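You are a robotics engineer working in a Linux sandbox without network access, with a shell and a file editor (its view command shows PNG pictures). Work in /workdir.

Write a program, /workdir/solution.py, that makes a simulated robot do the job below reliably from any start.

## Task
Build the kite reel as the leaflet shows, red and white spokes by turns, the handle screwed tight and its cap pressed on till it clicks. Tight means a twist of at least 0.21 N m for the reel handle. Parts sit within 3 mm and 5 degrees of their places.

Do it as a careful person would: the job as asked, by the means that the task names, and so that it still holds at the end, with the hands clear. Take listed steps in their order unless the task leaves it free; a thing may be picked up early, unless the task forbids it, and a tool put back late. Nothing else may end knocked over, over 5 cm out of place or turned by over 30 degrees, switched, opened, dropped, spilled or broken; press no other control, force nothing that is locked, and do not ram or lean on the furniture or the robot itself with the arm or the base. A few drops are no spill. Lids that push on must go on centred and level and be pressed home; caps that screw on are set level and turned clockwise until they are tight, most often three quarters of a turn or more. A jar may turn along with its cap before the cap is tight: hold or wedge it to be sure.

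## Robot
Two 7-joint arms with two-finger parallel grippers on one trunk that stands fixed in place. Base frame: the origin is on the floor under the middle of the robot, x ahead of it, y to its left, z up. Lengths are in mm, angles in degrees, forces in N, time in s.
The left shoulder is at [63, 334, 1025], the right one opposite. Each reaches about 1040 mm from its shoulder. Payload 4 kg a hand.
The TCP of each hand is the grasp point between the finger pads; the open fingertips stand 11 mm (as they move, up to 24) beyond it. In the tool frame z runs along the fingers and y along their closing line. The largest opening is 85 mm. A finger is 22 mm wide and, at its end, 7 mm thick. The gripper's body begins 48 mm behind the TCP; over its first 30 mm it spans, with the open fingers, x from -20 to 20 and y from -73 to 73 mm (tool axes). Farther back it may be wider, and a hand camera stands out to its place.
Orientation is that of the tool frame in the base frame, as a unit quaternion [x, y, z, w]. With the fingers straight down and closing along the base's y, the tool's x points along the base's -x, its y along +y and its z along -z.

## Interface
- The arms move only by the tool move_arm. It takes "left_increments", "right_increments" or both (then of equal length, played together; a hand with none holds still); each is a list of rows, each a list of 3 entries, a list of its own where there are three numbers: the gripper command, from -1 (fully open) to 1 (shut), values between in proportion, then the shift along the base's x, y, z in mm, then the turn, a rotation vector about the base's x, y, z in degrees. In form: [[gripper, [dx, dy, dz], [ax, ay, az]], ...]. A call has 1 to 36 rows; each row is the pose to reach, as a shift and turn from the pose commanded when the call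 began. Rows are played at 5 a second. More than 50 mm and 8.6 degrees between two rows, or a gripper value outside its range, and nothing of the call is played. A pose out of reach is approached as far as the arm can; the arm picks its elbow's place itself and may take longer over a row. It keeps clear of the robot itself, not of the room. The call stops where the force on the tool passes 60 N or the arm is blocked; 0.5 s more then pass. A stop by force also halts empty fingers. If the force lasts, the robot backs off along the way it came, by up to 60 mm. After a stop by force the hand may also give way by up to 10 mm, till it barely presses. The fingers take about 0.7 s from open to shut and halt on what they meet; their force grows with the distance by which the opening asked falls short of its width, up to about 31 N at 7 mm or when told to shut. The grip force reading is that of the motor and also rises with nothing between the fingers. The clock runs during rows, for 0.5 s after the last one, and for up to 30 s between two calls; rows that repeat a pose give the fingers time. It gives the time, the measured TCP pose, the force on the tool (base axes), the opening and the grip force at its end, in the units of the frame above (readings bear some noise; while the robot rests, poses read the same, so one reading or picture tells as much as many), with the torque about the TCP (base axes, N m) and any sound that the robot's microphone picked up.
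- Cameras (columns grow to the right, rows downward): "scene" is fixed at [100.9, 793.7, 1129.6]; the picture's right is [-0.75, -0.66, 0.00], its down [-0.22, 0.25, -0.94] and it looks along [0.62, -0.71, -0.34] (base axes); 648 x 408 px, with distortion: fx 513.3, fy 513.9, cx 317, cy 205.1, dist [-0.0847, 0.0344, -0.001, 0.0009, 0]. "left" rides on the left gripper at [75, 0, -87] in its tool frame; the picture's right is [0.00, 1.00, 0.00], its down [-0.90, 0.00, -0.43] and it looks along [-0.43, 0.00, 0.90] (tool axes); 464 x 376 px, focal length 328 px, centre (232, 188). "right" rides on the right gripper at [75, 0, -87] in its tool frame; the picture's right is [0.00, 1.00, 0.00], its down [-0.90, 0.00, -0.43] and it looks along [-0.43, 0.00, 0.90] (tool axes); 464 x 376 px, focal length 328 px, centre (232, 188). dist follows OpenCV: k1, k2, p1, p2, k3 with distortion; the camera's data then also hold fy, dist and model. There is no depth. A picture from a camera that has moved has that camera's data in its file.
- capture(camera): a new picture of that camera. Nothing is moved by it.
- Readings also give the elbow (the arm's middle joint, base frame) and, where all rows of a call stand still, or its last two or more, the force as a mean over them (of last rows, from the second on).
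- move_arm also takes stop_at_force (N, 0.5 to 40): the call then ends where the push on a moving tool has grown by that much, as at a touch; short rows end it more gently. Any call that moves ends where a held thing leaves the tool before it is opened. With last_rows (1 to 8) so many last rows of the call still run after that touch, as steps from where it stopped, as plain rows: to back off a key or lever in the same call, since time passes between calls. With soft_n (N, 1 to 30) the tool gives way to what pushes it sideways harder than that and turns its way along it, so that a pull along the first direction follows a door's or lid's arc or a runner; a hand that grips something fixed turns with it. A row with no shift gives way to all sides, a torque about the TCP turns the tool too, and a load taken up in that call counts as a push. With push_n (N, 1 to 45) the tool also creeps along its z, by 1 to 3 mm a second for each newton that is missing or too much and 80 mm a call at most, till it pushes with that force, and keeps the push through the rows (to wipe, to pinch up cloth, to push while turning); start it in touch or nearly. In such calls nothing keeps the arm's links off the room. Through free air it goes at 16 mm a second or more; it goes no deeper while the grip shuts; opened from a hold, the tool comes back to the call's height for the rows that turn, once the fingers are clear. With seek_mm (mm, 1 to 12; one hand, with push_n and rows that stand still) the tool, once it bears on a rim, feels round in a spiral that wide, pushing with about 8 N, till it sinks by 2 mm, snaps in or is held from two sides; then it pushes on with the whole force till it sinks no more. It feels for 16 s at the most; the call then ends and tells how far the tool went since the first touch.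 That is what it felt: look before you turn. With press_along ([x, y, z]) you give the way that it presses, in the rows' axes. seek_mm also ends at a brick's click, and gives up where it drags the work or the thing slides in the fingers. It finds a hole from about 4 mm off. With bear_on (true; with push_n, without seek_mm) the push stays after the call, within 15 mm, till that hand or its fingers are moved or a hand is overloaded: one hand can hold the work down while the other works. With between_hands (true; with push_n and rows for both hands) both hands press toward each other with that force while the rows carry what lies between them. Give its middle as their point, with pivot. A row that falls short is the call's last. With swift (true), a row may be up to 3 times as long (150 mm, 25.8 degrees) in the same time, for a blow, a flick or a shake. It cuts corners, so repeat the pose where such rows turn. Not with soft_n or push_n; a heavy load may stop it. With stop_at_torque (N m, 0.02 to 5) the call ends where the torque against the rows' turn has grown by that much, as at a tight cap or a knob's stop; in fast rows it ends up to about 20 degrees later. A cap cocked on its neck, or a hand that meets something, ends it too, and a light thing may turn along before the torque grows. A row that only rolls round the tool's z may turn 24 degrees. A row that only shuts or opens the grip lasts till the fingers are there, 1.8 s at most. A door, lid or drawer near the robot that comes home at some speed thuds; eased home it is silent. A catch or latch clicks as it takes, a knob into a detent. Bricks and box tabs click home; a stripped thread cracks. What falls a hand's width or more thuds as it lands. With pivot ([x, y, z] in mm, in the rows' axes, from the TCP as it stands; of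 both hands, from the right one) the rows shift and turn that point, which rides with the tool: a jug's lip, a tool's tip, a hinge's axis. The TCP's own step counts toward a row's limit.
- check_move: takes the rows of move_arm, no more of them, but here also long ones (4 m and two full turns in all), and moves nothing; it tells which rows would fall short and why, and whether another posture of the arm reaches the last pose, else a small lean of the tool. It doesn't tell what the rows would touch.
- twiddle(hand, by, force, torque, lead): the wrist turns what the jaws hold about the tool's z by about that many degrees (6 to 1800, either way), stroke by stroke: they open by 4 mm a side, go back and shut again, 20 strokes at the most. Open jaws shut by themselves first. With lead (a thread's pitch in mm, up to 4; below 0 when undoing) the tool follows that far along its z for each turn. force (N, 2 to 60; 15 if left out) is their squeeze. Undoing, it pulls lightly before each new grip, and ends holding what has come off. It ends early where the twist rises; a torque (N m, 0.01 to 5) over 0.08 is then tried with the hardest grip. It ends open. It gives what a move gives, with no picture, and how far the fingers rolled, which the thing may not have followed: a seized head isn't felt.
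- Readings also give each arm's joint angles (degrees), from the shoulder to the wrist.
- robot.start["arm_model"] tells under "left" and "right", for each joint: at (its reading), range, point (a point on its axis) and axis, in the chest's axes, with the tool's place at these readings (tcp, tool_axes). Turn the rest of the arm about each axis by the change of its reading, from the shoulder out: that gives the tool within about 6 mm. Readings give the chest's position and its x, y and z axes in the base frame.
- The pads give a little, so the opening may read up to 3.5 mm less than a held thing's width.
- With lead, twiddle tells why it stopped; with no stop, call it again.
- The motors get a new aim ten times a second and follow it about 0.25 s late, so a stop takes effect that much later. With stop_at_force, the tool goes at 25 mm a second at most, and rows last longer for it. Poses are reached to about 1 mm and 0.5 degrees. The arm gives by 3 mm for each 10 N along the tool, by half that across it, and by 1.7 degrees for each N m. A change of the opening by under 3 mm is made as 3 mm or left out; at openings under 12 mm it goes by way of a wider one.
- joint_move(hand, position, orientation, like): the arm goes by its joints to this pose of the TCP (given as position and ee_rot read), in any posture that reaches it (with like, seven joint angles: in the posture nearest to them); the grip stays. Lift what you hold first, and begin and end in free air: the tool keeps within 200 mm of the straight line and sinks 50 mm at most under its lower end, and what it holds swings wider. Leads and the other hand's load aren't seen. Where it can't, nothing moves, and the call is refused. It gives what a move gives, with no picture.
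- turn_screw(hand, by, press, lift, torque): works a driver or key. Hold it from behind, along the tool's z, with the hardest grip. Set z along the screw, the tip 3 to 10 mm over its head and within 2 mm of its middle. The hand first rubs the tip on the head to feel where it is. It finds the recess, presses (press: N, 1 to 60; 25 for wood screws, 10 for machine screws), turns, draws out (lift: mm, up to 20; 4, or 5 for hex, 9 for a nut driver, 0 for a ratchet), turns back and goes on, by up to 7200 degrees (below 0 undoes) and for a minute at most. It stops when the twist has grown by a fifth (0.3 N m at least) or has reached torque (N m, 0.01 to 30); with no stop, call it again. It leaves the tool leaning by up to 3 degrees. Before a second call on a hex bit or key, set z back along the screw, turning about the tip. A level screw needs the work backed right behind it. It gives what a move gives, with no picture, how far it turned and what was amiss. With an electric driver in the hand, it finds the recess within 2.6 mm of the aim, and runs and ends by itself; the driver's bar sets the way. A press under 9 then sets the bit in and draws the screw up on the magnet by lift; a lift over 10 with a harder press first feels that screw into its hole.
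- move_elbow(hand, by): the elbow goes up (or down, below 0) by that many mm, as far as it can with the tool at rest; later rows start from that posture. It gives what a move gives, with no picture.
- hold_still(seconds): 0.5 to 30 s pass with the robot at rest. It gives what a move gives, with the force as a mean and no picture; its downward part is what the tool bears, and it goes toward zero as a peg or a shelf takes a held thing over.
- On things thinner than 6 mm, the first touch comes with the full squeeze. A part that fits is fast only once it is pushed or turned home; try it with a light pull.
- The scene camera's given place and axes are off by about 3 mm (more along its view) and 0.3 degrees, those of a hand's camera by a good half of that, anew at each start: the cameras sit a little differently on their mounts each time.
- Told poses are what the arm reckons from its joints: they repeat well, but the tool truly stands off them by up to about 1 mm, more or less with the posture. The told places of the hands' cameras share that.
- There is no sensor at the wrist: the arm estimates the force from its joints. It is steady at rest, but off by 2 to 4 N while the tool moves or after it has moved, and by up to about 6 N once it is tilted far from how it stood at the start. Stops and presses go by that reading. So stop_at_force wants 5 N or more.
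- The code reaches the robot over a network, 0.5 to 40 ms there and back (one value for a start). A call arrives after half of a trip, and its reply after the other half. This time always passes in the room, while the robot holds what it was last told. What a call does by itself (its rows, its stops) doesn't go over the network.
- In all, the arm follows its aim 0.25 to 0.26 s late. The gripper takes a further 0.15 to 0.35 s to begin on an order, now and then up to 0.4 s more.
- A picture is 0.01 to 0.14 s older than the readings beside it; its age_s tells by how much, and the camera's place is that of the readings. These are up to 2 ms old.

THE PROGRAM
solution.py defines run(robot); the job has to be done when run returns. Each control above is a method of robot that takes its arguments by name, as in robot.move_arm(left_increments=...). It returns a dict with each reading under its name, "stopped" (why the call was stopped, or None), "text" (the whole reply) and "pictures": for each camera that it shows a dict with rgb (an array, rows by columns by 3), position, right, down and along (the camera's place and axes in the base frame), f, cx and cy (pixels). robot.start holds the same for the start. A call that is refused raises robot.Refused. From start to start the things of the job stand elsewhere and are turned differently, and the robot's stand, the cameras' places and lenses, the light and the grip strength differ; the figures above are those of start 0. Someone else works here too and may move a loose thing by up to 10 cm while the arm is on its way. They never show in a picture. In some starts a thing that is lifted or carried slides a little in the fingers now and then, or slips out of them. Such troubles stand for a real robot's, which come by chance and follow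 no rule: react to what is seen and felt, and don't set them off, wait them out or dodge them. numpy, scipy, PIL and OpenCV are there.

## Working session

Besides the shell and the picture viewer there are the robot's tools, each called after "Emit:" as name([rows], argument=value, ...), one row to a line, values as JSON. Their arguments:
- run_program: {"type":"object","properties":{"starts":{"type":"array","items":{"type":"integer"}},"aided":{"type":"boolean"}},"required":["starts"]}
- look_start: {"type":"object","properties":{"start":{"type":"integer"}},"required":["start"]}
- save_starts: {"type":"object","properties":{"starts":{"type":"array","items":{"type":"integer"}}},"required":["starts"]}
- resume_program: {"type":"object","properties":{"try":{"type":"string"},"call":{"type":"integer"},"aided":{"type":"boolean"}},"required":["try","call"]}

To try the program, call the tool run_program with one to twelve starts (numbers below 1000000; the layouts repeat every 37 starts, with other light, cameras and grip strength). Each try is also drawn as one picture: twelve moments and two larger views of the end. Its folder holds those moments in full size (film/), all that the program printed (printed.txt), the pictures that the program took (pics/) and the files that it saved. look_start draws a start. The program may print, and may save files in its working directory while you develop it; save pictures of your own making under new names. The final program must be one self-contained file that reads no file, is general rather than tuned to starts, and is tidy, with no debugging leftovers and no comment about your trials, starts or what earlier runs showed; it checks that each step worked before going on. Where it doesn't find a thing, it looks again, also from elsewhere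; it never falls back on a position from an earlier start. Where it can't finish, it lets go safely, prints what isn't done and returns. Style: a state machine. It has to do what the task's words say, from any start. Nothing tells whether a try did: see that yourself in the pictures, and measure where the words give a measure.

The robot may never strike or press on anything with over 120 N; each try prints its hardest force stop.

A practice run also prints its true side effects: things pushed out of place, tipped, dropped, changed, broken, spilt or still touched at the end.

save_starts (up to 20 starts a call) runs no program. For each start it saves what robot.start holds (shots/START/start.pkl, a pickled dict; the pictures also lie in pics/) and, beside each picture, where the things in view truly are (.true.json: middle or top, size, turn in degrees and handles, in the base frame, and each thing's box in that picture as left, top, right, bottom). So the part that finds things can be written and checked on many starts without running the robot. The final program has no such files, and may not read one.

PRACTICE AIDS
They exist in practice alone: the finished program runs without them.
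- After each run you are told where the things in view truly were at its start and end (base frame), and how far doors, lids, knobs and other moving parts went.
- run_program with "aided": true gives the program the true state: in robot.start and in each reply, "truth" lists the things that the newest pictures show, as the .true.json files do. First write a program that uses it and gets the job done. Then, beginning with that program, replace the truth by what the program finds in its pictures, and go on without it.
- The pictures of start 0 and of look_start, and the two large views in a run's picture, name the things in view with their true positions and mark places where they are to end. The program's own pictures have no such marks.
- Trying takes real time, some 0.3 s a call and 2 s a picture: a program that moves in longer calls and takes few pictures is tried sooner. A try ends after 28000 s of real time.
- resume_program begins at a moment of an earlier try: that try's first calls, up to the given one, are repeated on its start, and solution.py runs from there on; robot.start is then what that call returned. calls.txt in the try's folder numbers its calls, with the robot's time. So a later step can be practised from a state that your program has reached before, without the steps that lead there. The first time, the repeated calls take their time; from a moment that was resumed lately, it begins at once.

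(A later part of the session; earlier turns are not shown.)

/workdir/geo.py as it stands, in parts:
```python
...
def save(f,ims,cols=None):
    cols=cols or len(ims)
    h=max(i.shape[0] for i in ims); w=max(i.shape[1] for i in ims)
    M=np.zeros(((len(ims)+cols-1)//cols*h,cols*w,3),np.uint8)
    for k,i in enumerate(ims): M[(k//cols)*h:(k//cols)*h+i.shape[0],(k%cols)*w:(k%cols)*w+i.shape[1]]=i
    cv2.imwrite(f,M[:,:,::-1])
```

Emit:
run_program(starts=[267,268,269,270,271,272,273,274,275,276,277,278])

```text
start 267: the program ran to its end; ended at 754 s after 438 calls; force stops 0; side effects: none; picture: runs/047_start267/film.png
truly, at the start (base frame, mm): reel disc with axle middle [638.0, 120.0, 813.0], turned -90.0 degrees; reel hub middle [731.0, 453.0, 776.0], turned 7.0 degrees; drilled reel disc middle [633.0, -85.0, 757.0], turned -73.0 degrees; ball bearing middle [583.0, 392.0, 748.0], turned -90.0 degrees; brass collar middle [530.0, 413.0, 750.0], turned -167.0 degrees; red spoke middle [653.0, 495.0, 787.0], turned -90.0 degrees; white spoke middle [653.0, 447.0, 787.0], turned -90.0 degrees; red spoke middle [653.0, 303.0, 787.0], turned -90.0 degrees; white spoke middle [653.0, 399.0, 787.0], turned -90.0 degrees; red spoke middle [653.0, 351.0, 787.0], turned -90.0 degrees; white spoke middle [653.0, 255.0, 787.0], turned -90.0 degrees; reel handle middle [704.0, -306.0, 760.0], turned 46.0 degrees; handle cap middle [523.0, -227.0, 752.0], turned 98.0 degrees; reel parts board middle [688.0, 120.0, 745.0], turned -90.0 degrees
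truly, at the end (base frame, mm): reel disc with axle middle [645.0, 127.0, 813.0], turned 117.0 degrees; reel hub middle [645.0, 127.0, 791.0], turned -168.0 degrees; drilled reel disc middle [645.0, 127.0, 837.0], turned 177.0 degrees; ball bearing middle [645.0, 127.0, 851.0], turned 101.0 degrees; red spoke middle [679.0, 179.0, 791.0], turned 57.0 degrees; white spoke middle [617.0, 182.0, 791.0], turned 56.0 degrees; red spoke middle [583.0, 130.0, 791.0], turned 147.0 degrees; white spoke middle [707.0, 124.0, 791.0], turned 57.0 degrees; red spoke middle [674.0, 72.0, 791.0], turned 27.0 degrees; white spoke middle [612.0, 75.0, 791.0], turned 117.0 degrees; reel handle middle [645.0, 127.0, 917.0], turned 92.0 degrees; handle cap middle [645.0, 127.0, 966.0], turned 124.0 degrees
truly, parts that move: meter cupboard door turns from 0 (shut) to 105 (open) degrees: 0 at the start, 0 to 0 on the way, 0 at the end
kite reel is built; end #438 t=754 real=1817

start 268: the program ran to its end; ended at 810 s after 486 calls; force stops 0; side effects: none; picture: runs/047_start268/film.png
truly, at the start (base frame, mm): reel disc with axle middle [630.0, 116.0, 813.0], turned -90.0 degrees; reel hub middle [590.0, 591.0, 750.0], turned 91.0 degrees; drilled reel disc middle [568.0, -98.0, 757.0], turned 87.0 degrees; ball bearing middle [531.0, 351.0, 748.0], turned -41.0 degrees; brass collar middle [583.0, 422.0, 750.0], turned -25.0 degrees; red spoke middle [647.0, 491.0, 787.0], turned -90.0 degrees; white spoke middle [647.0, 443.0, 787.0], turned -90.0 degrees; red spoke middle [646.0, 299.0, 787.0], turned -90.0 degrees; white spoke middle [646.0, 395.0, 787.0], turned -90.0 degrees; red spoke middle [646.0, 347.0, 787.0], turned -90.0 degrees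; white spoke middle [645.0, 251.0, 787.0], turned -90.0 degrees; reel handle middle [691.0, -263.0, 760.0], turned -155.0 degrees; handle cap middle [585.0, -313.0, 752.0], turned 81.0 degrees
truly, at the end (base frame, mm): reel disc with axle middle [637.0, 123.0, 813.0], turned 110.0 degrees; drilled reel disc middle [637.0, 123.0, 837.0], turned -70.0 degrees; ball bearing middle [637.0, 123.0, 851.0], turned 145.0 degrees; red spoke middle [677.0, 171.0, 791.0], turned 50.0 degrees; white spoke middle [616.0, 181.0, 791.0], turned 50.0 degrees; red spoke middle [576.0, 134.0, 791.0], turned 141.0 degrees; white spoke middle [698.0, 112.0, 791.0], turned 50.0 degrees; red spoke middle [658.0, 65.0, 791.0], turned 20.0 degrees; white spoke middle [597.0, 76.0, 791.0], turned 110.0 degrees; reel handle middle [637.0, 123.0, 917.0], turned 47.0 degrees; handle cap middle [637.0, 123.0, 966.0], turned 55.0 degrees
kite reel is built; end #486 t=810 real=1965

start 269: the program ran to its end; ended at 731 s after 435 calls; force stops 0; side effects: none; picture: runs/047_start269/film.png
truly, at the start (base frame, mm): reel disc with axle middle [632.0, 109.0, 813.0], turned -89.0 degrees; reel hub middle [578.0, 289.0, 776.0], turned -135.0 degrees; drilled reel disc middle [697.0, -127.0, 757.0], turned -96.0 degrees; ball bearing middle [590.0, 383.0, 748.0], turned 2.0 degrees; brass collar middle [558.0, 423.0, 750.0], turned -89.0 degrees; red spoke middle [642.0, 484.0, 787.0], turned -89.0 degrees; white spoke middle [643.0, 436.0, 787.0], turned -89.0 degrees; red spoke middle [645.0, 292.0, 787.0], turned -89.0 degrees; white spoke middle [643.0, 388.0, 787.0], turned -89.0 degrees; red spoke middle [644.0, 340.0, 787.0], turned -89.0 degrees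; white spoke middle [645.0, 244.0, 787.0], turned -89.0 degrees; reel handle middle [618.0, -282.0, 760.0], turned -94.0 degrees; handle cap middle [508.0, -299.0, 749.0], turned -134.0 degrees; reel parts board middle [682.0, 110.0, 745.0], turned -89.0 degrees
truly, at the end (base frame, mm): reel disc with axle middle [642.0, 121.0, 813.0], turned 115.0 degrees; reel hub middle [642.0, 120.0, 791.0], turned 54.0 degrees; drilled reel disc middle [642.0, 121.0, 837.0], turned 115.0 degrees; ball bearing middle [642.0, 120.0, 851.0], turned -154.0 degrees; brass collar middle [642.0, 120.0, 862.0], turned 84.0 degrees; red spoke middle [677.0, 171.0, 791.0], turned 55.0 degrees; white spoke middle [616.0, 177.0, 791.0], turned 55.0 degrees; red spoke middle [580.0, 126.0, 791.0], turned 130.0 degrees; white spoke middle [704.0, 115.0, 791.0], turned 56.0 degrees; red spoke middle [668.0, 65.0, 791.0], turned 115.0 degrees; white spoke middle [607.0, 70.0, 791.0], turned 115.0 degrees; reel handle middle [642.0, 121.0, 917.0], turned 56.0 degrees; handle cap middle [642.0, 121.0, 966.0], turned -157.0 degrees
kite reel is built; end #435 t=730 real=1772

start 270: the program ran to its end; ended at 1000 s after 561 calls; force stops 0; side effects: none; picture: runs/047_start270/film.png
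truly, at the start (base frame, mm): reel disc with axle middle [639.0, 114.0, 813.0], turned -92.0 degrees; reel hub middle [568.0, 243.0, 776.0], turned -115.0 degrees; drilled reel disc middle [698.0, -263.0, 757.0], turned -92.0 degrees; ball bearing middle [601.0, 343.0, 748.0], turned 7.0 degrees; brass collar middle [561.0, 402.0, 750.0], turned 74.0 degrees; red spoke middle [666.0, 489.0, 787.0], turned -92.0 degrees; white spoke middle [664.0, 441.0, 787.0], turned -92.0 degrees; red spoke middle [660.0, 297.0, 787.0], turned -92.0 degrees; white spoke middle [663.0, 393.0, 787.0], turned -92.0 degrees; red spoke middle [661.0, 345.0, 787.0], turned -92.0 degrees; white spoke middle [658.0, 249.0, 787.0], turned -92.0 degrees; reel handle middle [565.0, -371.0, 751.0], turned 82.0 degrees; handle cap middle [549.0, -259.0, 752.0], turned 35.0 degrees; reel parts board middle [689.0, 113.0, 745.0], turned -92.0 degrees
truly, at the end (base frame, mm): reel disc with axle middle [640.0, 118.0, 813.0], turned 109.0 degrees; reel hub middle [640.0, 118.0, 791.0], turned 93.0 degrees; drilled reel disc middle [641.0, 118.0, 837.0], turned 169.0 degrees; ball bearing middle [640.0, 118.0, 851.0], turned 21.0 degrees; brass collar middle [641.0, 118.0, 862.0], turned 139.0 degrees; red spoke middle [620.0, 177.0, 791.0], turned 19.0 degrees; white spoke middle [579.0, 130.0, 791.0], turned 79.0 degrees; red spoke middle [600.0, 71.0, 791.0], turned 140.0 degrees; white spoke middle [681.0, 165.0, 791.0], turned 49.0 degrees; red spoke middle [701.0, 107.0, 791.0], turned 49.0 degrees; white spoke middle [661.0, 60.0, 791.0], turned 64.0 degrees; reel handle middle [640.0, 118.0, 917.0], turned -100.0 degrees; handle cap middle [640.0, 118.0, 966.0], turned 55.0 degrees
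drilled disc was not where it had been seen; ball bearing slipped out of left hand; brass collar slipped out of left hand; brass collar stays 4.0 mm too high; brass collar stays 4.2 mm too high; reel has been moved; kite reel is built; end #561 t=1000 real=2384

start 271: the program ran to its end; ended at 766 s after 450 calls; force stops 0; side effects: none; picture: runs/047_start271/film.png
truly, at the start (base frame, mm): reel disc with axle middle [638.0, 70.0, 813.0], turned -90.0 degrees; reel hub middle [721.0, 422.0, 776.0], turned 76.0 degrees; drilled reel disc middle [663.0, -115.0, 757.0], turned -3.0 degrees; ball bearing middle [537.0, 367.0, 748.0], turned 145.0 degrees; brass collar middle [604.0, 381.0, 750.0], turned 75.0 degrees; red spoke middle [653.0, 445.0, 787.0], turned -90.0 degrees; white spoke middle [653.0, 397.0, 787.0], turned -90.0 degrees; red spoke middle [653.0, 253.0, 787.0], turned -90.0 degrees; white spoke middle [653.0, 349.0, 787.0], turned -90.0 degrees; red spoke middle [653.0, 301.0, 787.0], turned -90.0 degrees; white spoke middle [653.0, 205.0, 787.0], turned -90.0 degrees; reel handle middle [681.0, -310.0, 760.0], turned -162.0 degrees; handle cap middle [610.0, -275.0, 752.0], turned -75.0 degrees
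truly, at the end (base frame, mm): reel disc with axle middle [652.0, 73.0, 813.0], turned 124.0 degrees; reel hub middle [653.0, 72.0, 791.0], turned -119.0 degrees; drilled reel disc middle [652.0, 73.0, 837.0], turned -116.0 degrees; ball bearing middle [652.0, 73.0, 851.0], turned -29.0 degrees; red spoke middle [679.0, 129.0, 791.0], turned 64.0 degrees; white spoke middle [618.0, 124.0, 791.0], turned 79.0 degrees; red spoke middle [591.0, 69.0, 791.0], turned 139.0 degrees; white spoke middle [714.0, 77.0, 791.0], turned 49.0 degrees; red spoke middle [687.0, 22.0, 791.0], turned 124.0 degrees; white spoke middle [625.0, 17.0, 791.0], turned 124.0 degrees; reel handle middle [652.0, 73.0, 917.0], turned 20.0 degrees; handle cap middle [652.0, 73.0, 966.0], turned -86.0 degrees
kite reel is built; end #450 t=766 real=1858

start 272: the program ran to its end; ended at 925 s after 550 calls; force stops 0; side effects: none; picture: runs/047_start272/film.png
truly, at the start (base frame, mm): reel disc with axle middle [633.0, 112.0, 813.0], turned -90.0 degrees; reel hub middle [548.0, 325.0, 776.0], turned -35.0 degrees; drilled reel disc middle [604.0, -97.0, 757.0], turned 100.0 degrees; ball bearing middle [605.0, 379.0, 748.0], turned 85.0 degrees; brass collar middle [557.0, 399.0, 750.0], turned 35.0 degrees; red spoke middle [651.0, 487.0, 787.0], turned -90.0 degrees; white spoke middle [651.0, 439.0, 787.0], turned -90.0 degrees; red spoke middle [650.0, 295.0, 787.0], turned -90.0 degrees; white spoke middle [651.0, 391.0, 787.0], turned -90.0 degrees; red spoke middle [650.0, 343.0, 787.0], turned -90.0 degrees; white spoke middle [650.0, 247.0, 787.0], turned -90.0 degrees; reel handle middle [611.0, -255.0, 760.0], turned -171.0 degrees; handle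 cap middle [515.0, -303.0, 752.0], turned -19.0 degrees; reel parts board middle [683.0, 112.0, 745.0], turned -90.0 degrees
truly, at the end (base frame, mm): reel disc with axle middle [652.0, 127.0, 813.0], turned -100.0 degrees; reel hub middle [652.0, 127.0, 791.0], turned -67.0 degrees; drilled reel disc middle [652.0, 127.0, 837.0], turned 80.0 degrees; ball bearing middle [652.0, 127.0, 851.0], turned 62.0 degrees; brass collar middle [652.0, 127.0, 862.0], turned -5.0 degrees; red spoke middle [594.0, 105.0, 791.0], turned -161.0 degrees; white spoke middle [642.0, 66.0, 791.0], turned -160.0 degrees; red spoke middle [700.0, 87.0, 791.0], turned -69.0 degrees; white spoke middle [605.0, 166.0, 791.0], turned -160.0 degrees; red spoke middle [663.0, 188.0, 791.0], turned 170.0 degrees; white spoke middle [710.0, 148.0, 791.0], turned -100.0 degrees; reel handle middle [652.0, 127.0, 917.0], turned 171.0 degrees; handle cap middle [652.0, 127.0, 966.0], turned -41.0 degrees
handle is not to be seen on axle x3; kite reel is built; end #550 t=925 real=2482

start 273: the program ran to its end; ended at 830 s after 504 calls; force stops 0; side effects: none; picture: runs/047_start273/film.png
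truly, at the start (base frame, mm): reel disc with axle middle [629.0, 117.0, 813.0], turned -90.0 degrees; reel hub middle [746.0, 567.0, 767.0], turned 58.0 degrees; drilled reel disc middle [694.0, -111.0, 757.0], turned 13.0 degrees; ball bearing middle [601.0, 377.0, 748.0], turned -41.0 degrees; brass collar middle [538.0, 345.0, 750.0], turned -59.0 degrees; red spoke middle [646.0, 492.0, 787.0], turned -90.0 degrees; white spoke middle [645.0, 444.0, 787.0], turned -90.0 degrees; red spoke middle [645.0, 300.0, 787.0], turned -90.0 degrees; white spoke middle [645.0, 396.0, 787.0], turned -90.0 degrees; red spoke middle [645.0, 348.0, 787.0], turned -90.0 degrees; white spoke middle [645.0, 252.0, 787.0], turned -90.0 degrees; reel handle middle [684.0, -263.0, 760.0], turned -100.0 degrees; handle cap middle [621.0, -311.0, 752.0], turned 66.0 degrees; reel parts board middle [679.0, 117.0, 745.0], turned -90.0 degrees
truly, at the end (base frame, mm): reel disc with axle middle [623.0, 117.0, 813.0], turned 124.0 degrees; reel hub middle [622.0, 117.0, 791.0], turned -113.0 degrees; drilled reel disc middle [623.0, 117.0, 837.0], turned -116.0 degrees; ball bearing middle [623.0, 117.0, 851.0], turned 168.0 degrees; brass collar middle [623.0, 117.0, 862.0], turned 141.0 degrees; red spoke middle [650.0, 173.0, 791.0], turned 65.0 degrees; white spoke middle [588.0, 168.0, 791.0], turned 64.0 degrees; red spoke middle [561.0, 112.0, 791.0], turned 155.0 degrees; white spoke middle [685.0, 122.0, 791.0], turned 64.0 degrees; red spoke middle [658.0, 66.0, 791.0], turned -27.0 degrees; white spoke middle [596.0, 61.0, 791.0], turned 125.0 degrees; reel handle middle [623.0, 117.0, 917.0], turned 167.0 degrees; handle cap middle [623.0, 117.0, 966.0], turned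 110.0 degrees
truly, parts that move: meter cupboard door turns from 0 (shut) to 105 (open) degrees: 0 at the start, 0 to 0 on the way, 0 at the end
red spoke slipped out of left hand; red spoke has slid to fingertips; kite reel is built; end #504 t=830 real=1983

start 274: the program ran to its end; ended at 718 s after 417 calls; force stops 0; side effects: none; picture: runs/047_start274/film.png
truly, at the start (base frame, mm): reel disc with axle middle [683.0, 228.0, 813.0], turned -95.0 degrees; reel hub middle [696.0, 664.0, 767.0], turned 91.0 degrees; drilled reel disc middle [619.0, 5.0, 757.0], turned -173.0 degrees; ball bearing middle [593.0, 447.0, 748.0], turned 29.0 degrees; brass collar middle [588.0, 493.0, 750.0], turned 130.0 degrees; red spoke middle [662.0, 588.0, 787.0], turned -89.0 degrees; white spoke middle [663.0, 540.0, 787.0], turned -89.0 degrees; red spoke middle [664.0, 396.0, 787.0], turned -89.0 degrees; white spoke middle [663.0, 492.0, 787.0], turned -89.0 degrees; red spoke middle [664.0, 444.0, 787.0], turned -89.0 degrees; white spoke middle [665.0, 348.0, 787.0], turned -89.0 degrees; reel handle middle [751.0, -13.0, 760.0], turned -112.0 degrees; handle cap middle [594.0, -142.0, 752.0], turned -123.0 degrees
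truly, at the end (base frame, mm): reel disc with axle middle [691.0, 230.0, 813.0], turned -104.0 degrees; reel hub middle [691.0, 231.0, 791.0], turned 36.0 degrees; drilled reel disc middle [691.0, 230.0, 837.0], turned -164.0 degrees; ball bearing middle [691.0, 229.0, 851.0], turned -44.0 degrees; brass collar middle [691.0, 230.0, 862.0], turned 121.0 degrees; red spoke middle [676.0, 170.0, 791.0], turned 166.0 degrees; white spoke middle [736.0, 187.0, 791.0], turned -119.0 degrees; red spoke middle [750.0, 247.0, 791.0], turned -150.0 degrees; white spoke middle [631.0, 213.0, 791.0], turned -165.0 degrees; red spoke middle [646.0, 273.0, 791.0], turned -149.0 degrees; white spoke middle [706.0, 290.0, 791.0], turned -59.0 degrees; reel handle middle [691.0, 230.0, 917.0], turned -111.0 degrees; handle cap middle [691.0, 230.0, 966.0], turned -91.0 degrees
truly, parts that move: meter cupboard door turns from 0 (shut) to 105 (open) degrees: 0 at the start, 0 to 0 on the way, 0 at the end
kite reel is built; end #417 t=718 real=2014

start 275: the program ran to its end; ended at 1058 s after 640 calls; force stops 0; side effects: none; picture: runs/047_start275/film.png
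truly, at the start (base frame, mm): reel disc with axle middle [638.0, 170.0, 813.0], turned -90.0 degrees; reel hub middle [525.0, 318.0, 776.0], turned 83.0 degrees; drilled reel disc middle [596.0, -84.0, 757.0], turned -13.0 degrees; ball bearing middle [605.0, 424.0, 748.0], turned -79.0 degrees; brass collar middle [589.0, 470.0, 750.0], turned 87.0 degrees; red spoke middle [653.0, 545.0, 787.0], turned -90.0 degrees; white spoke middle [653.0, 497.0, 787.0], turned -90.0 degrees; red spoke middle [653.0, 353.0, 787.0], turned -90.0 degrees; white spoke middle [653.0, 449.0, 787.0], turned -90.0 degrees; red spoke middle [653.0, 401.0, 787.0], turned -90.0 degrees; white spoke middle [653.0, 305.0, 787.0], turned -90.0 degrees; reel handle middle [658.0, -327.0, 751.0], turned 93.0 degrees; handle cap middle [603.0, -226.0, 752.0], turned -156.0 degrees; reel parts board middle [688.0, 170.0, 745.0], turned -90.0 degrees
truly, at the end (base frame, mm): reel disc with axle middle [647.0, 174.0, 813.0], turned 114.0 degrees; reel hub middle [647.0, 173.0, 791.0], turned -80.0 degrees; drilled reel disc middle [646.0, 174.0, 837.0], turned -126.0 degrees; ball bearing middle [647.0, 174.0, 851.0], turned 97.0 degrees; brass collar middle [646.0, 174.0, 862.0], turned -100.0 degrees; red spoke middle [683.0, 224.0, 791.0], turned 108.0 degrees; white spoke middle [622.0, 230.0, 791.0], turned 54.0 degrees; red spoke middle [585.0, 181.0, 791.0], turned 54.0 degrees; white spoke middle [709.0, 167.0, 791.0], turned 54.0 degrees; red spoke middle [672.0, 117.0, 791.0], turned 110.0 degrees; white spoke middle [610.0, 124.0, 791.0], turned 99.0 degrees; reel handle middle [647.0, 174.0, 917.0], turned -5.0 degrees; handle cap middle [647.0, 174.0, 966.0], turned -122.0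 degrees
truly, parts that move: meter cupboard door turns from 0 (shut) to 105 (open) degrees: 0 at the start, 0 to 0 on the way, 0 at the end
red spoke slipped out of left hand x2; red spoke has slid to fingertips; red spoke was not where it had been seen x3; kite reel is built; end #640 t=1058 real=2422

start 276: the program ran to its end; ended at 737 s after 414 calls; force stops 0; side effects: none; picture: runs/047_start276/film.png
truly, at the start (base frame, mm): reel disc with axle middle [638.0, 120.0, 813.0], turned -90.0 degrees; reel hub middle [719.0, 411.0, 776.0], turned -154.0 degrees; drilled reel disc middle [633.0, -85.0, 757.0], turned -73.0 degrees; ball bearing middle [543.0, 388.0, 748.0], turned -117.0 degrees; brass collar middle [610.0, 389.0, 750.0], turned -180.0 degrees; red spoke middle [653.0, 495.0, 787.0], turned -90.0 degrees; white spoke middle [653.0, 447.0, 787.0], turned -90.0 degrees; red spoke middle [653.0, 303.0, 787.0], turned -90.0 degrees; white spoke middle [653.0, 399.0, 787.0], turned -90.0 degrees; red spoke middle [653.0, 351.0, 787.0], turned -90.0 degrees; white spoke middle [653.0, 255.0, 787.0], turned -90.0 degrees; reel handle middle [671.0, -250.0, 760.0], turned -1.0 degrees; handle cap middle [608.0, -289.0, 752.0], turned -78.0 degrees; reel parts board middle [688.0, 120.0, 745.0], turned -90.0 degrees
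truly, at the end (base frame, mm): reel disc with axle middle [643.0, 130.0, 813.0], turned 118.0 degrees; reel hub middle [643.0, 130.0, 791.0], turned 48.0 degrees; drilled reel disc middle [643.0, 130.0, 837.0], turned 178.0 degrees; ball bearing middle [643.0, 130.0, 851.0], turned 74.0 degrees; brass collar middle [643.0, 130.0, 862.0], turned 11.0 degrees; red spoke middle [675.0, 183.0, 791.0], turned 58.0 degrees; white spoke middle [613.0, 184.0, 791.0], turned 58.0 degrees; red spoke middle [580.0, 132.0, 791.0], turned 149.0 degrees; white spoke middle [705.0, 128.0, 791.0], turned 58.0 degrees; red spoke middle [672.0, 76.0, 791.0], turned 28.0 degrees; white spoke middle [610.0, 77.0, 791.0], turned 119.0 degrees; reel handle middle [643.0, 130.0, 917.0], turned 108.0 degrees; handle cap middle [643.0, 130.0, 966.0], turned -66.0 degrees
kite reel is built; end #414 t=737 real=1935

start 277: the program ran to its end; ended at 845 s after 502 calls; force stops 0; side effects: none; picture: runs/047_start277/film.png
truly, at the start (base frame, mm): reel disc with axle middle [638.0, 70.0, 813.0], turned -90.0 degrees; reel hub middle [579.0, 260.0, 776.0], turned -49.0 degrees; drilled reel disc middle [684.0, -124.0, 757.0], turned -87.0 degrees; ball bearing middle [550.0, 346.0, 748.0], turned -62.0 degrees; brass collar middle [617.0, 335.0, 750.0], turned -157.0 degrees; red spoke middle [653.0, 445.0, 787.0], turned -90.0 degrees; white spoke middle [653.0, 397.0, 787.0], turned -90.0 degrees; red spoke middle [653.0, 253.0, 787.0], turned -90.0 degrees; white spoke middle [653.0, 349.0, 787.0], turned -90.0 degrees; red spoke middle [653.0, 301.0, 787.0], turned -90.0 degrees; white spoke middle [653.0, 205.0, 787.0], turned -90.0 degrees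; reel handle middle [582.0, -372.0, 758.0], turned -90.0 degrees; handle cap middle [532.0, -260.0, 752.0], turned 82.0 degrees; reel parts board middle [688.0, 70.0, 745.0], turned -90.0 degrees
truly, at the end (base frame, mm): reel disc with axle middle [630.0, 68.0, 813.0], turned 110.0 degrees; reel hub middle [630.0, 68.0, 791.0], turned 128.0 degrees; drilled reel disc middle [630.0, 68.0, 837.0], turned 111.0 degrees; ball bearing middle [630.0, 68.0, 851.0], turned 110.0 degrees; red spoke middle [669.0, 116.0, 791.0], turned 112.0 degrees; white spoke middle [608.0, 127.0, 791.0], turned 66.0 degrees; red spoke middle [569.0, 79.0, 791.0], turned 126.0 degrees; white spoke middle [691.0, 58.0, 791.0], turned 35.0 degrees; red spoke middle [651.0, 10.0, 791.0], turned 110.0 degrees; white spoke middle [590.0, 21.0, 791.0], turned 110.0 degrees; reel handle middle [630.0, 68.0, 917.0], turned 71.0 degrees; handle cap middle [630.0, 68.0, 966.0], turned 113.0 degrees
red spoke does not sit in its place; cap slipped out of left hand; kite reel is built; end #502 t=846 real=2113

start 278: the program ran to its end; ended at 843 s after 511 calls; force stops 0; side effects: none; picture: runs/047_start278/film.png
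truly, at the start (base frame, mm): reel disc with axle middle [644.0, 121.0, 813.0], turned -90.0 degrees; reel hub middle [507.0, 61.0, 767.0], turned -167.0 degrees; drilled reel disc middle [737.0, -111.0, 757.0], turned -166.0 degrees; ball bearing middle [574.0, 361.0, 748.0], turned -90.0 degrees; brass collar middle [594.0, 414.0, 750.0], turned -93.0 degrees; red spoke middle [659.0, 496.0, 787.0], turned -90.0 degrees; white spoke middle [659.0, 448.0, 787.0], turned -90.0 degrees; red spoke middle [659.0, 304.0, 787.0], turned -90.0 degrees; white spoke middle [659.0, 400.0, 787.0], turned -90.0 degrees; red spoke middle [659.0, 352.0, 787.0], turned -90.0 degrees; white spoke middle [659.0, 256.0, 787.0], turned -90.0 degrees; reel handle middle [724.0, -292.0, 760.0], turned -145.0 degrees; handle cap middle [608.0, -282.0, 752.0], turned -128.0 degrees; reel parts board middle [694.0, 121.0, 745.0], turned -90.0 degrees
truly, at the end (base frame, mm): reel disc with axle middle [642.0, 125.0, 813.0], turned 118.0 degrees; reel hub middle [642.0, 125.0, 791.0], turned 60.0 degrees; drilled reel disc middle [642.0, 125.0, 837.0], turned -2.0 degrees; ball bearing middle [642.0, 125.0, 851.0], turned 88.0 degrees; red spoke middle [675.0, 178.0, 791.0], turned 58.0 degrees; white spoke middle [612.0, 180.0, 791.0], turned 58.0 degrees; red spoke middle [580.0, 128.0, 791.0], turned 148.0 degrees; white spoke middle [704.0, 123.0, 791.0], turned 58.0 degrees; red spoke middle [671.0, 71.0, 791.0], turned 28.0 degrees; white spoke middle [609.0, 73.0, 791.0], turned 103.0 degrees; reel handle middle [642.0, 125.0, 917.0], turned 91.0 degrees; handle cap middle [642.0, 125.0, 966.0], turned -147.0 degrees
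brass collar slipped out of left hand; brass collar stays 3.7 mm too high; brass collar stays 5.2 mm too high; kite reel is built; end #511 t=843 real=2018
```

```bash
cd /workdir; cat > t34.py <<'E'
import sys,glob,cv2,numpy as np,json
from geo import save
ims=[]
for s in sys.argv[2:]:
    d='runs/%s_start%s'%(sys.argv[1],s); f=sorted(glob.glob(d+'/film/*.png'))[-1]; im=cv2.imread(f)[:,:,::-1]
    hsv=cv2.cvtColor(np.ascontiguousarray(im),cv2.COLOR_RGB2HSV); m=((hsv[...,0]>100)&(hsv[...,0]<125)&(hsv[...,1]>110)&(hsv[...,2]>50)).astype(np.uint8)
    m=cv2.dilate(m,np.ones((15,15),np.uint8)); n,l,st,c=cv2.connectedComponentsWithStats(m)
    k=min(range(1,n),key=lambda k:np.hypot(c[k][0]-im.shape[1]*.5,c[k][1]-im.shape[0]*.55)+1e3*(st[k][4]<900)); x,y=c[k].astype(int)
    cr=cv2.resize(np.ascontiguousarray(im[max(y-105,0):max(y-105,0)+160,max(x-55,0):max(x-55,0)+110]),(275,400),interpolation=cv2.INTER_CUBIC)
    cv2.putText(cr,s,(5,25),0,0.8,(255,255,0),2); ims.append(cr)
save('v/a.png',ims,6)
E
python3 t34.py 047 267 268 270 271 277 278; grep -v "joint_move\|travel" runs/047_start278/log.txt | cut -c1-170 | sed -n '/== brass collar/,/handle set on/p' | head -50; grep -v "joint_move\|travel" runs/047_start272/log.txt | cut -c1-170 | sed -n '/== handle set on/,/cap set on/p' | grep -v "follow_reel True" | head -70
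```

```text
== brass collar #243 t=385 real=831
   #250 pick left brass collar at [594.8 414.5 770.7] tilt 0 J7 -30 gap 22.0 hold [ 0.1 -0.  26.5] [594.8 414.5 750.2]
      #251 stopped in row 8 (left hand): the held thing left the tool; the commanded pose is now the measured one
brass collar: the brass collar slipped out of the left hand
== brass collar #252 t=401 real=857
   #257 spot brass collar [626.3 400.7 754.6]
   #262 study brass collar [626.3 400.8 754.6]
   #271 pick left brass collar at [612.8 407.1 770.3] tilt 40 J7 80 gap 20.5 hold [-4.9 -0.  24.7] [625.1 401.3 754.6]
   #277 measure_hold judge 0.50 -> 0.50 turn 0.0 hold [-4.9 -0.  24.7] [642.2 121.6 899.5]
   #277 follow_reel True 0.82 [642.3 122.8 744.3] -29.6 [642.3 122.8 812.8]
the brass collar stays 3.7 mm too high
   #287 measure_hold judge 0.28 -> 0.83 turn 0.1 hold [-3.5 -0.3 24.5] [642.5 123.6 896. ]
   #287 follow_reel True 0.83 [642.2 123.1 744.6] -29.8 [642.2 123.1 813.1]
   #290 measure_hold judge 0.80 -> 0.80 turn 0.0 hold [-3.5 -0.3 24.5] [641.9 123.2 899.4]
   #290 follow_reel True 0.80 [642.4 123.2 744.2] -29.8 [642.4 123.2 812.7]
the brass collar stays 5.2 mm too high
   #300 measure_hold judge 0.76 -> 0.76 turn 0.0 hold [-3.5 -0.3 24.5] [642.  124.  900.8]
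   #300 follow_reel True 0.84 [642.3 123.3 744.5] -29.8 [642.3 123.3 813. ]
   #302 measure_hold judge 0.85 -> 0.85 turn 0.0 hold [-3.5 -0.3 24.5] [642.3 123.3 899.5]
   #302 follow_reel True 0.85 [642.1 123.4 744.5] -29.8 [642.1 123.4 813. ]
   #309 insert depth 5.2 F [-3.   0.7  1.1]
   #313 follow_reel True 0.92 [642.2 122.1 744.4] -29.7 [642.2 122.1 812.9]
   #313 seat_miss brass collar 0.63 -0.2
== handle set on #313 t=485 real=1088
== handle set on #257 t=409 real=886
   #264 spot handle [ 607.7 -237.   759.9]
   #264 study handle [ 607.7 -237.   759.9]
   #271 pick right handle at [ 624.7 -234.2  771.8] tilt 0 J7 -25 gap 31.6 hold [-66.5   0.   12. ] [ 607.9 -237.   759.9]
   #275 measure_hold judge 0.50 -> 0.50 turn 0.0 hold [-66.5   0.   12. ] [545.7 -56.9 792.2]
   #279 put_down [537.9 -42.7 771.7] [570.7 -99.9 759.9]
   #285 spot handle [542.2 -59.1 759.9]
   #285 study handle [542.2 -59.1 759.9]
   #293 pick right handle at [531.3 -39.8 770.9] tilt 28 J7 79 gap 31.2 hold [58.4  0.  43.8] [542.5 -59.5 759.9]
   #297 measure_hold judge 0.30 -> 0.60 turn 0.1 hold [58.   0.8 44.7] [544.5 -33.  826. ]
   #301 put_down [553.5 -42.9 816.6] [546.2 -33.1 744. ]
   #308 study handle [546.8 -32.7 793.5]
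   #318 pick left handle at [548.8 -34.9 822.7] tilt 0 J7 -30 gap 31.2 hold [-1.   0.  78.8] [548.  -34.4 793.4]
   #321 measure_hold judge 0.26 -> 0.26 turn 0.0 hold [-1.   0.  78.8] [635.4 112.1 958.7]
   #325 insert depth 0.0 F [-3.3 -0.5  0.5]
   #328 seat_miss handle 0.66 -0.3
== handle run down #328 t=535 real=1155
   #338 seat_miss handle 0.51 4.2
   #338 handle_height 4.2 -0.3 free 0.13 []
   #343 seat_miss handle 0.45 3.9
   #343 handle_height 3.9 -1.4 free -0.01 []
   #349 seat_miss handle 0.40 2.0
   #349 handle_height 2.0 -1.8 free 0.04 []
   #355 seat_miss handle 0.46 1.6
   #355 handle_height 1.6 -3.2 free 0.05 []
   #361 seat_miss handle 0.44 -0.3
   #361 handle_height -0.3 -2.9 free 0.09 []
== handle tight #361 t=605 real=1397
   #370 stay {'push_n': 28.0, 'bear_on': True, 'press_along': [0, 0, -1]} [657.3  39.3 859.8] F [-6.1 -6.2 26.7]
   #370 hold_reel [657.3  39.3 859.8] F [-6.1 -6.2 26.7]
   #371 grip_handle J7 -88 grip 44.2
   #372 twist (41, 6.0, 0.29) False J7 -50 T 0.02
   #373 twist (65, 22.0, 0.48) False J7 -4 T 0.19
   #375 seat_miss handle 0.34 -0.1
   #375 handle_height -0.1 0.9 free 0.03 []
   #378 grip_handle J7 -116 grip 44.2
   #379 twist (41, 6.0, 0.29) True J7 -82 T -0.22
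   #380 twist (35, 6.0, 0.48) True J7 -69 T -0.42
   #382 seat_miss handle 0.27 -0.3
   #382 handle_height -0.3 -0.7 free 0.03 []
   #385 grip_handle J7 -129 grip 43.7
   #386 twist (41, 6.0, 0.29) True J7 -125 T -0.32
   #387 twist (35, 6.0, 0.48) True J7 -123 T -0.21
   #389 seat_miss handle 0.15 inf
handle tight: the handle is not to be seen on the axle
== handle tight #391 t=655 real=1748
   #411 stay {'push_n': 28.0, 'bear_on': True, 'press_along': [0, 0, -1]} [659.9  40.8 859.6] F [ -7.9 -11.3  27.5]
   #411 hold_reel [659.9  40.8 859.6] F [ -7.9 -11.3  27.5]
   #412 grip_handle J7 -125 grip 43.7
   #413 twist (41, 6.0, 0.29) True J7 -124 T -0.23
   #414 twist (35, 6.0, 0.48) True J7 -121 T -0.34
   #416 seat_miss handle 0.17 -0.3
   #416 handle_height -0.3 0.1 free 0.10 []
   #420 grip_handle J7 -133 grip 44.3
   #421 twist (41, 6.0, 0.29) True J7 -132 T -0.32
   #422 twist (35, 6.0, 0.48) True J7 -122 T -0.32
   #424 seat_miss handle 0.13 inf
handle tight: the handle is not to be seen on the axle
== handle tight #426 t=711 real=1990
   #446 stay {'push_n': 28.0, 'bear_on': True, 'press_along': [0, 0, -1]} [661.3  43.2 859.6] F [-8.1 -8.2 27.2]
   #446 hold_reel [661.3  43.2 859.6] F [-8.1 -8.2 27.2]
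   #447 grip_handle J7 -126 grip 43.4
   #448 twist (41, 6.0, 0.29) True J7 -123 T -0.26
   #449 twist (35, 6.0, 0.48) True J7 -120 T -0.33
   #451 seat_miss handle 0.14 inf
handle tight: the handle is not to be seen on the axle
== handle tight #453 t=759 real=2126
   #473 stay {'push_n': 28.0, 'bear_on': True, 'press_along': [0, 0, -1]} [663.3  44.1 859.8] F [ -5.9 -11.2  27.7]
   #473 hold_reel [663.3  44.1 859.8] F [ -5.9 -11.2  27.7]
   #474 grip_handle J7 -126 grip 44.0
```

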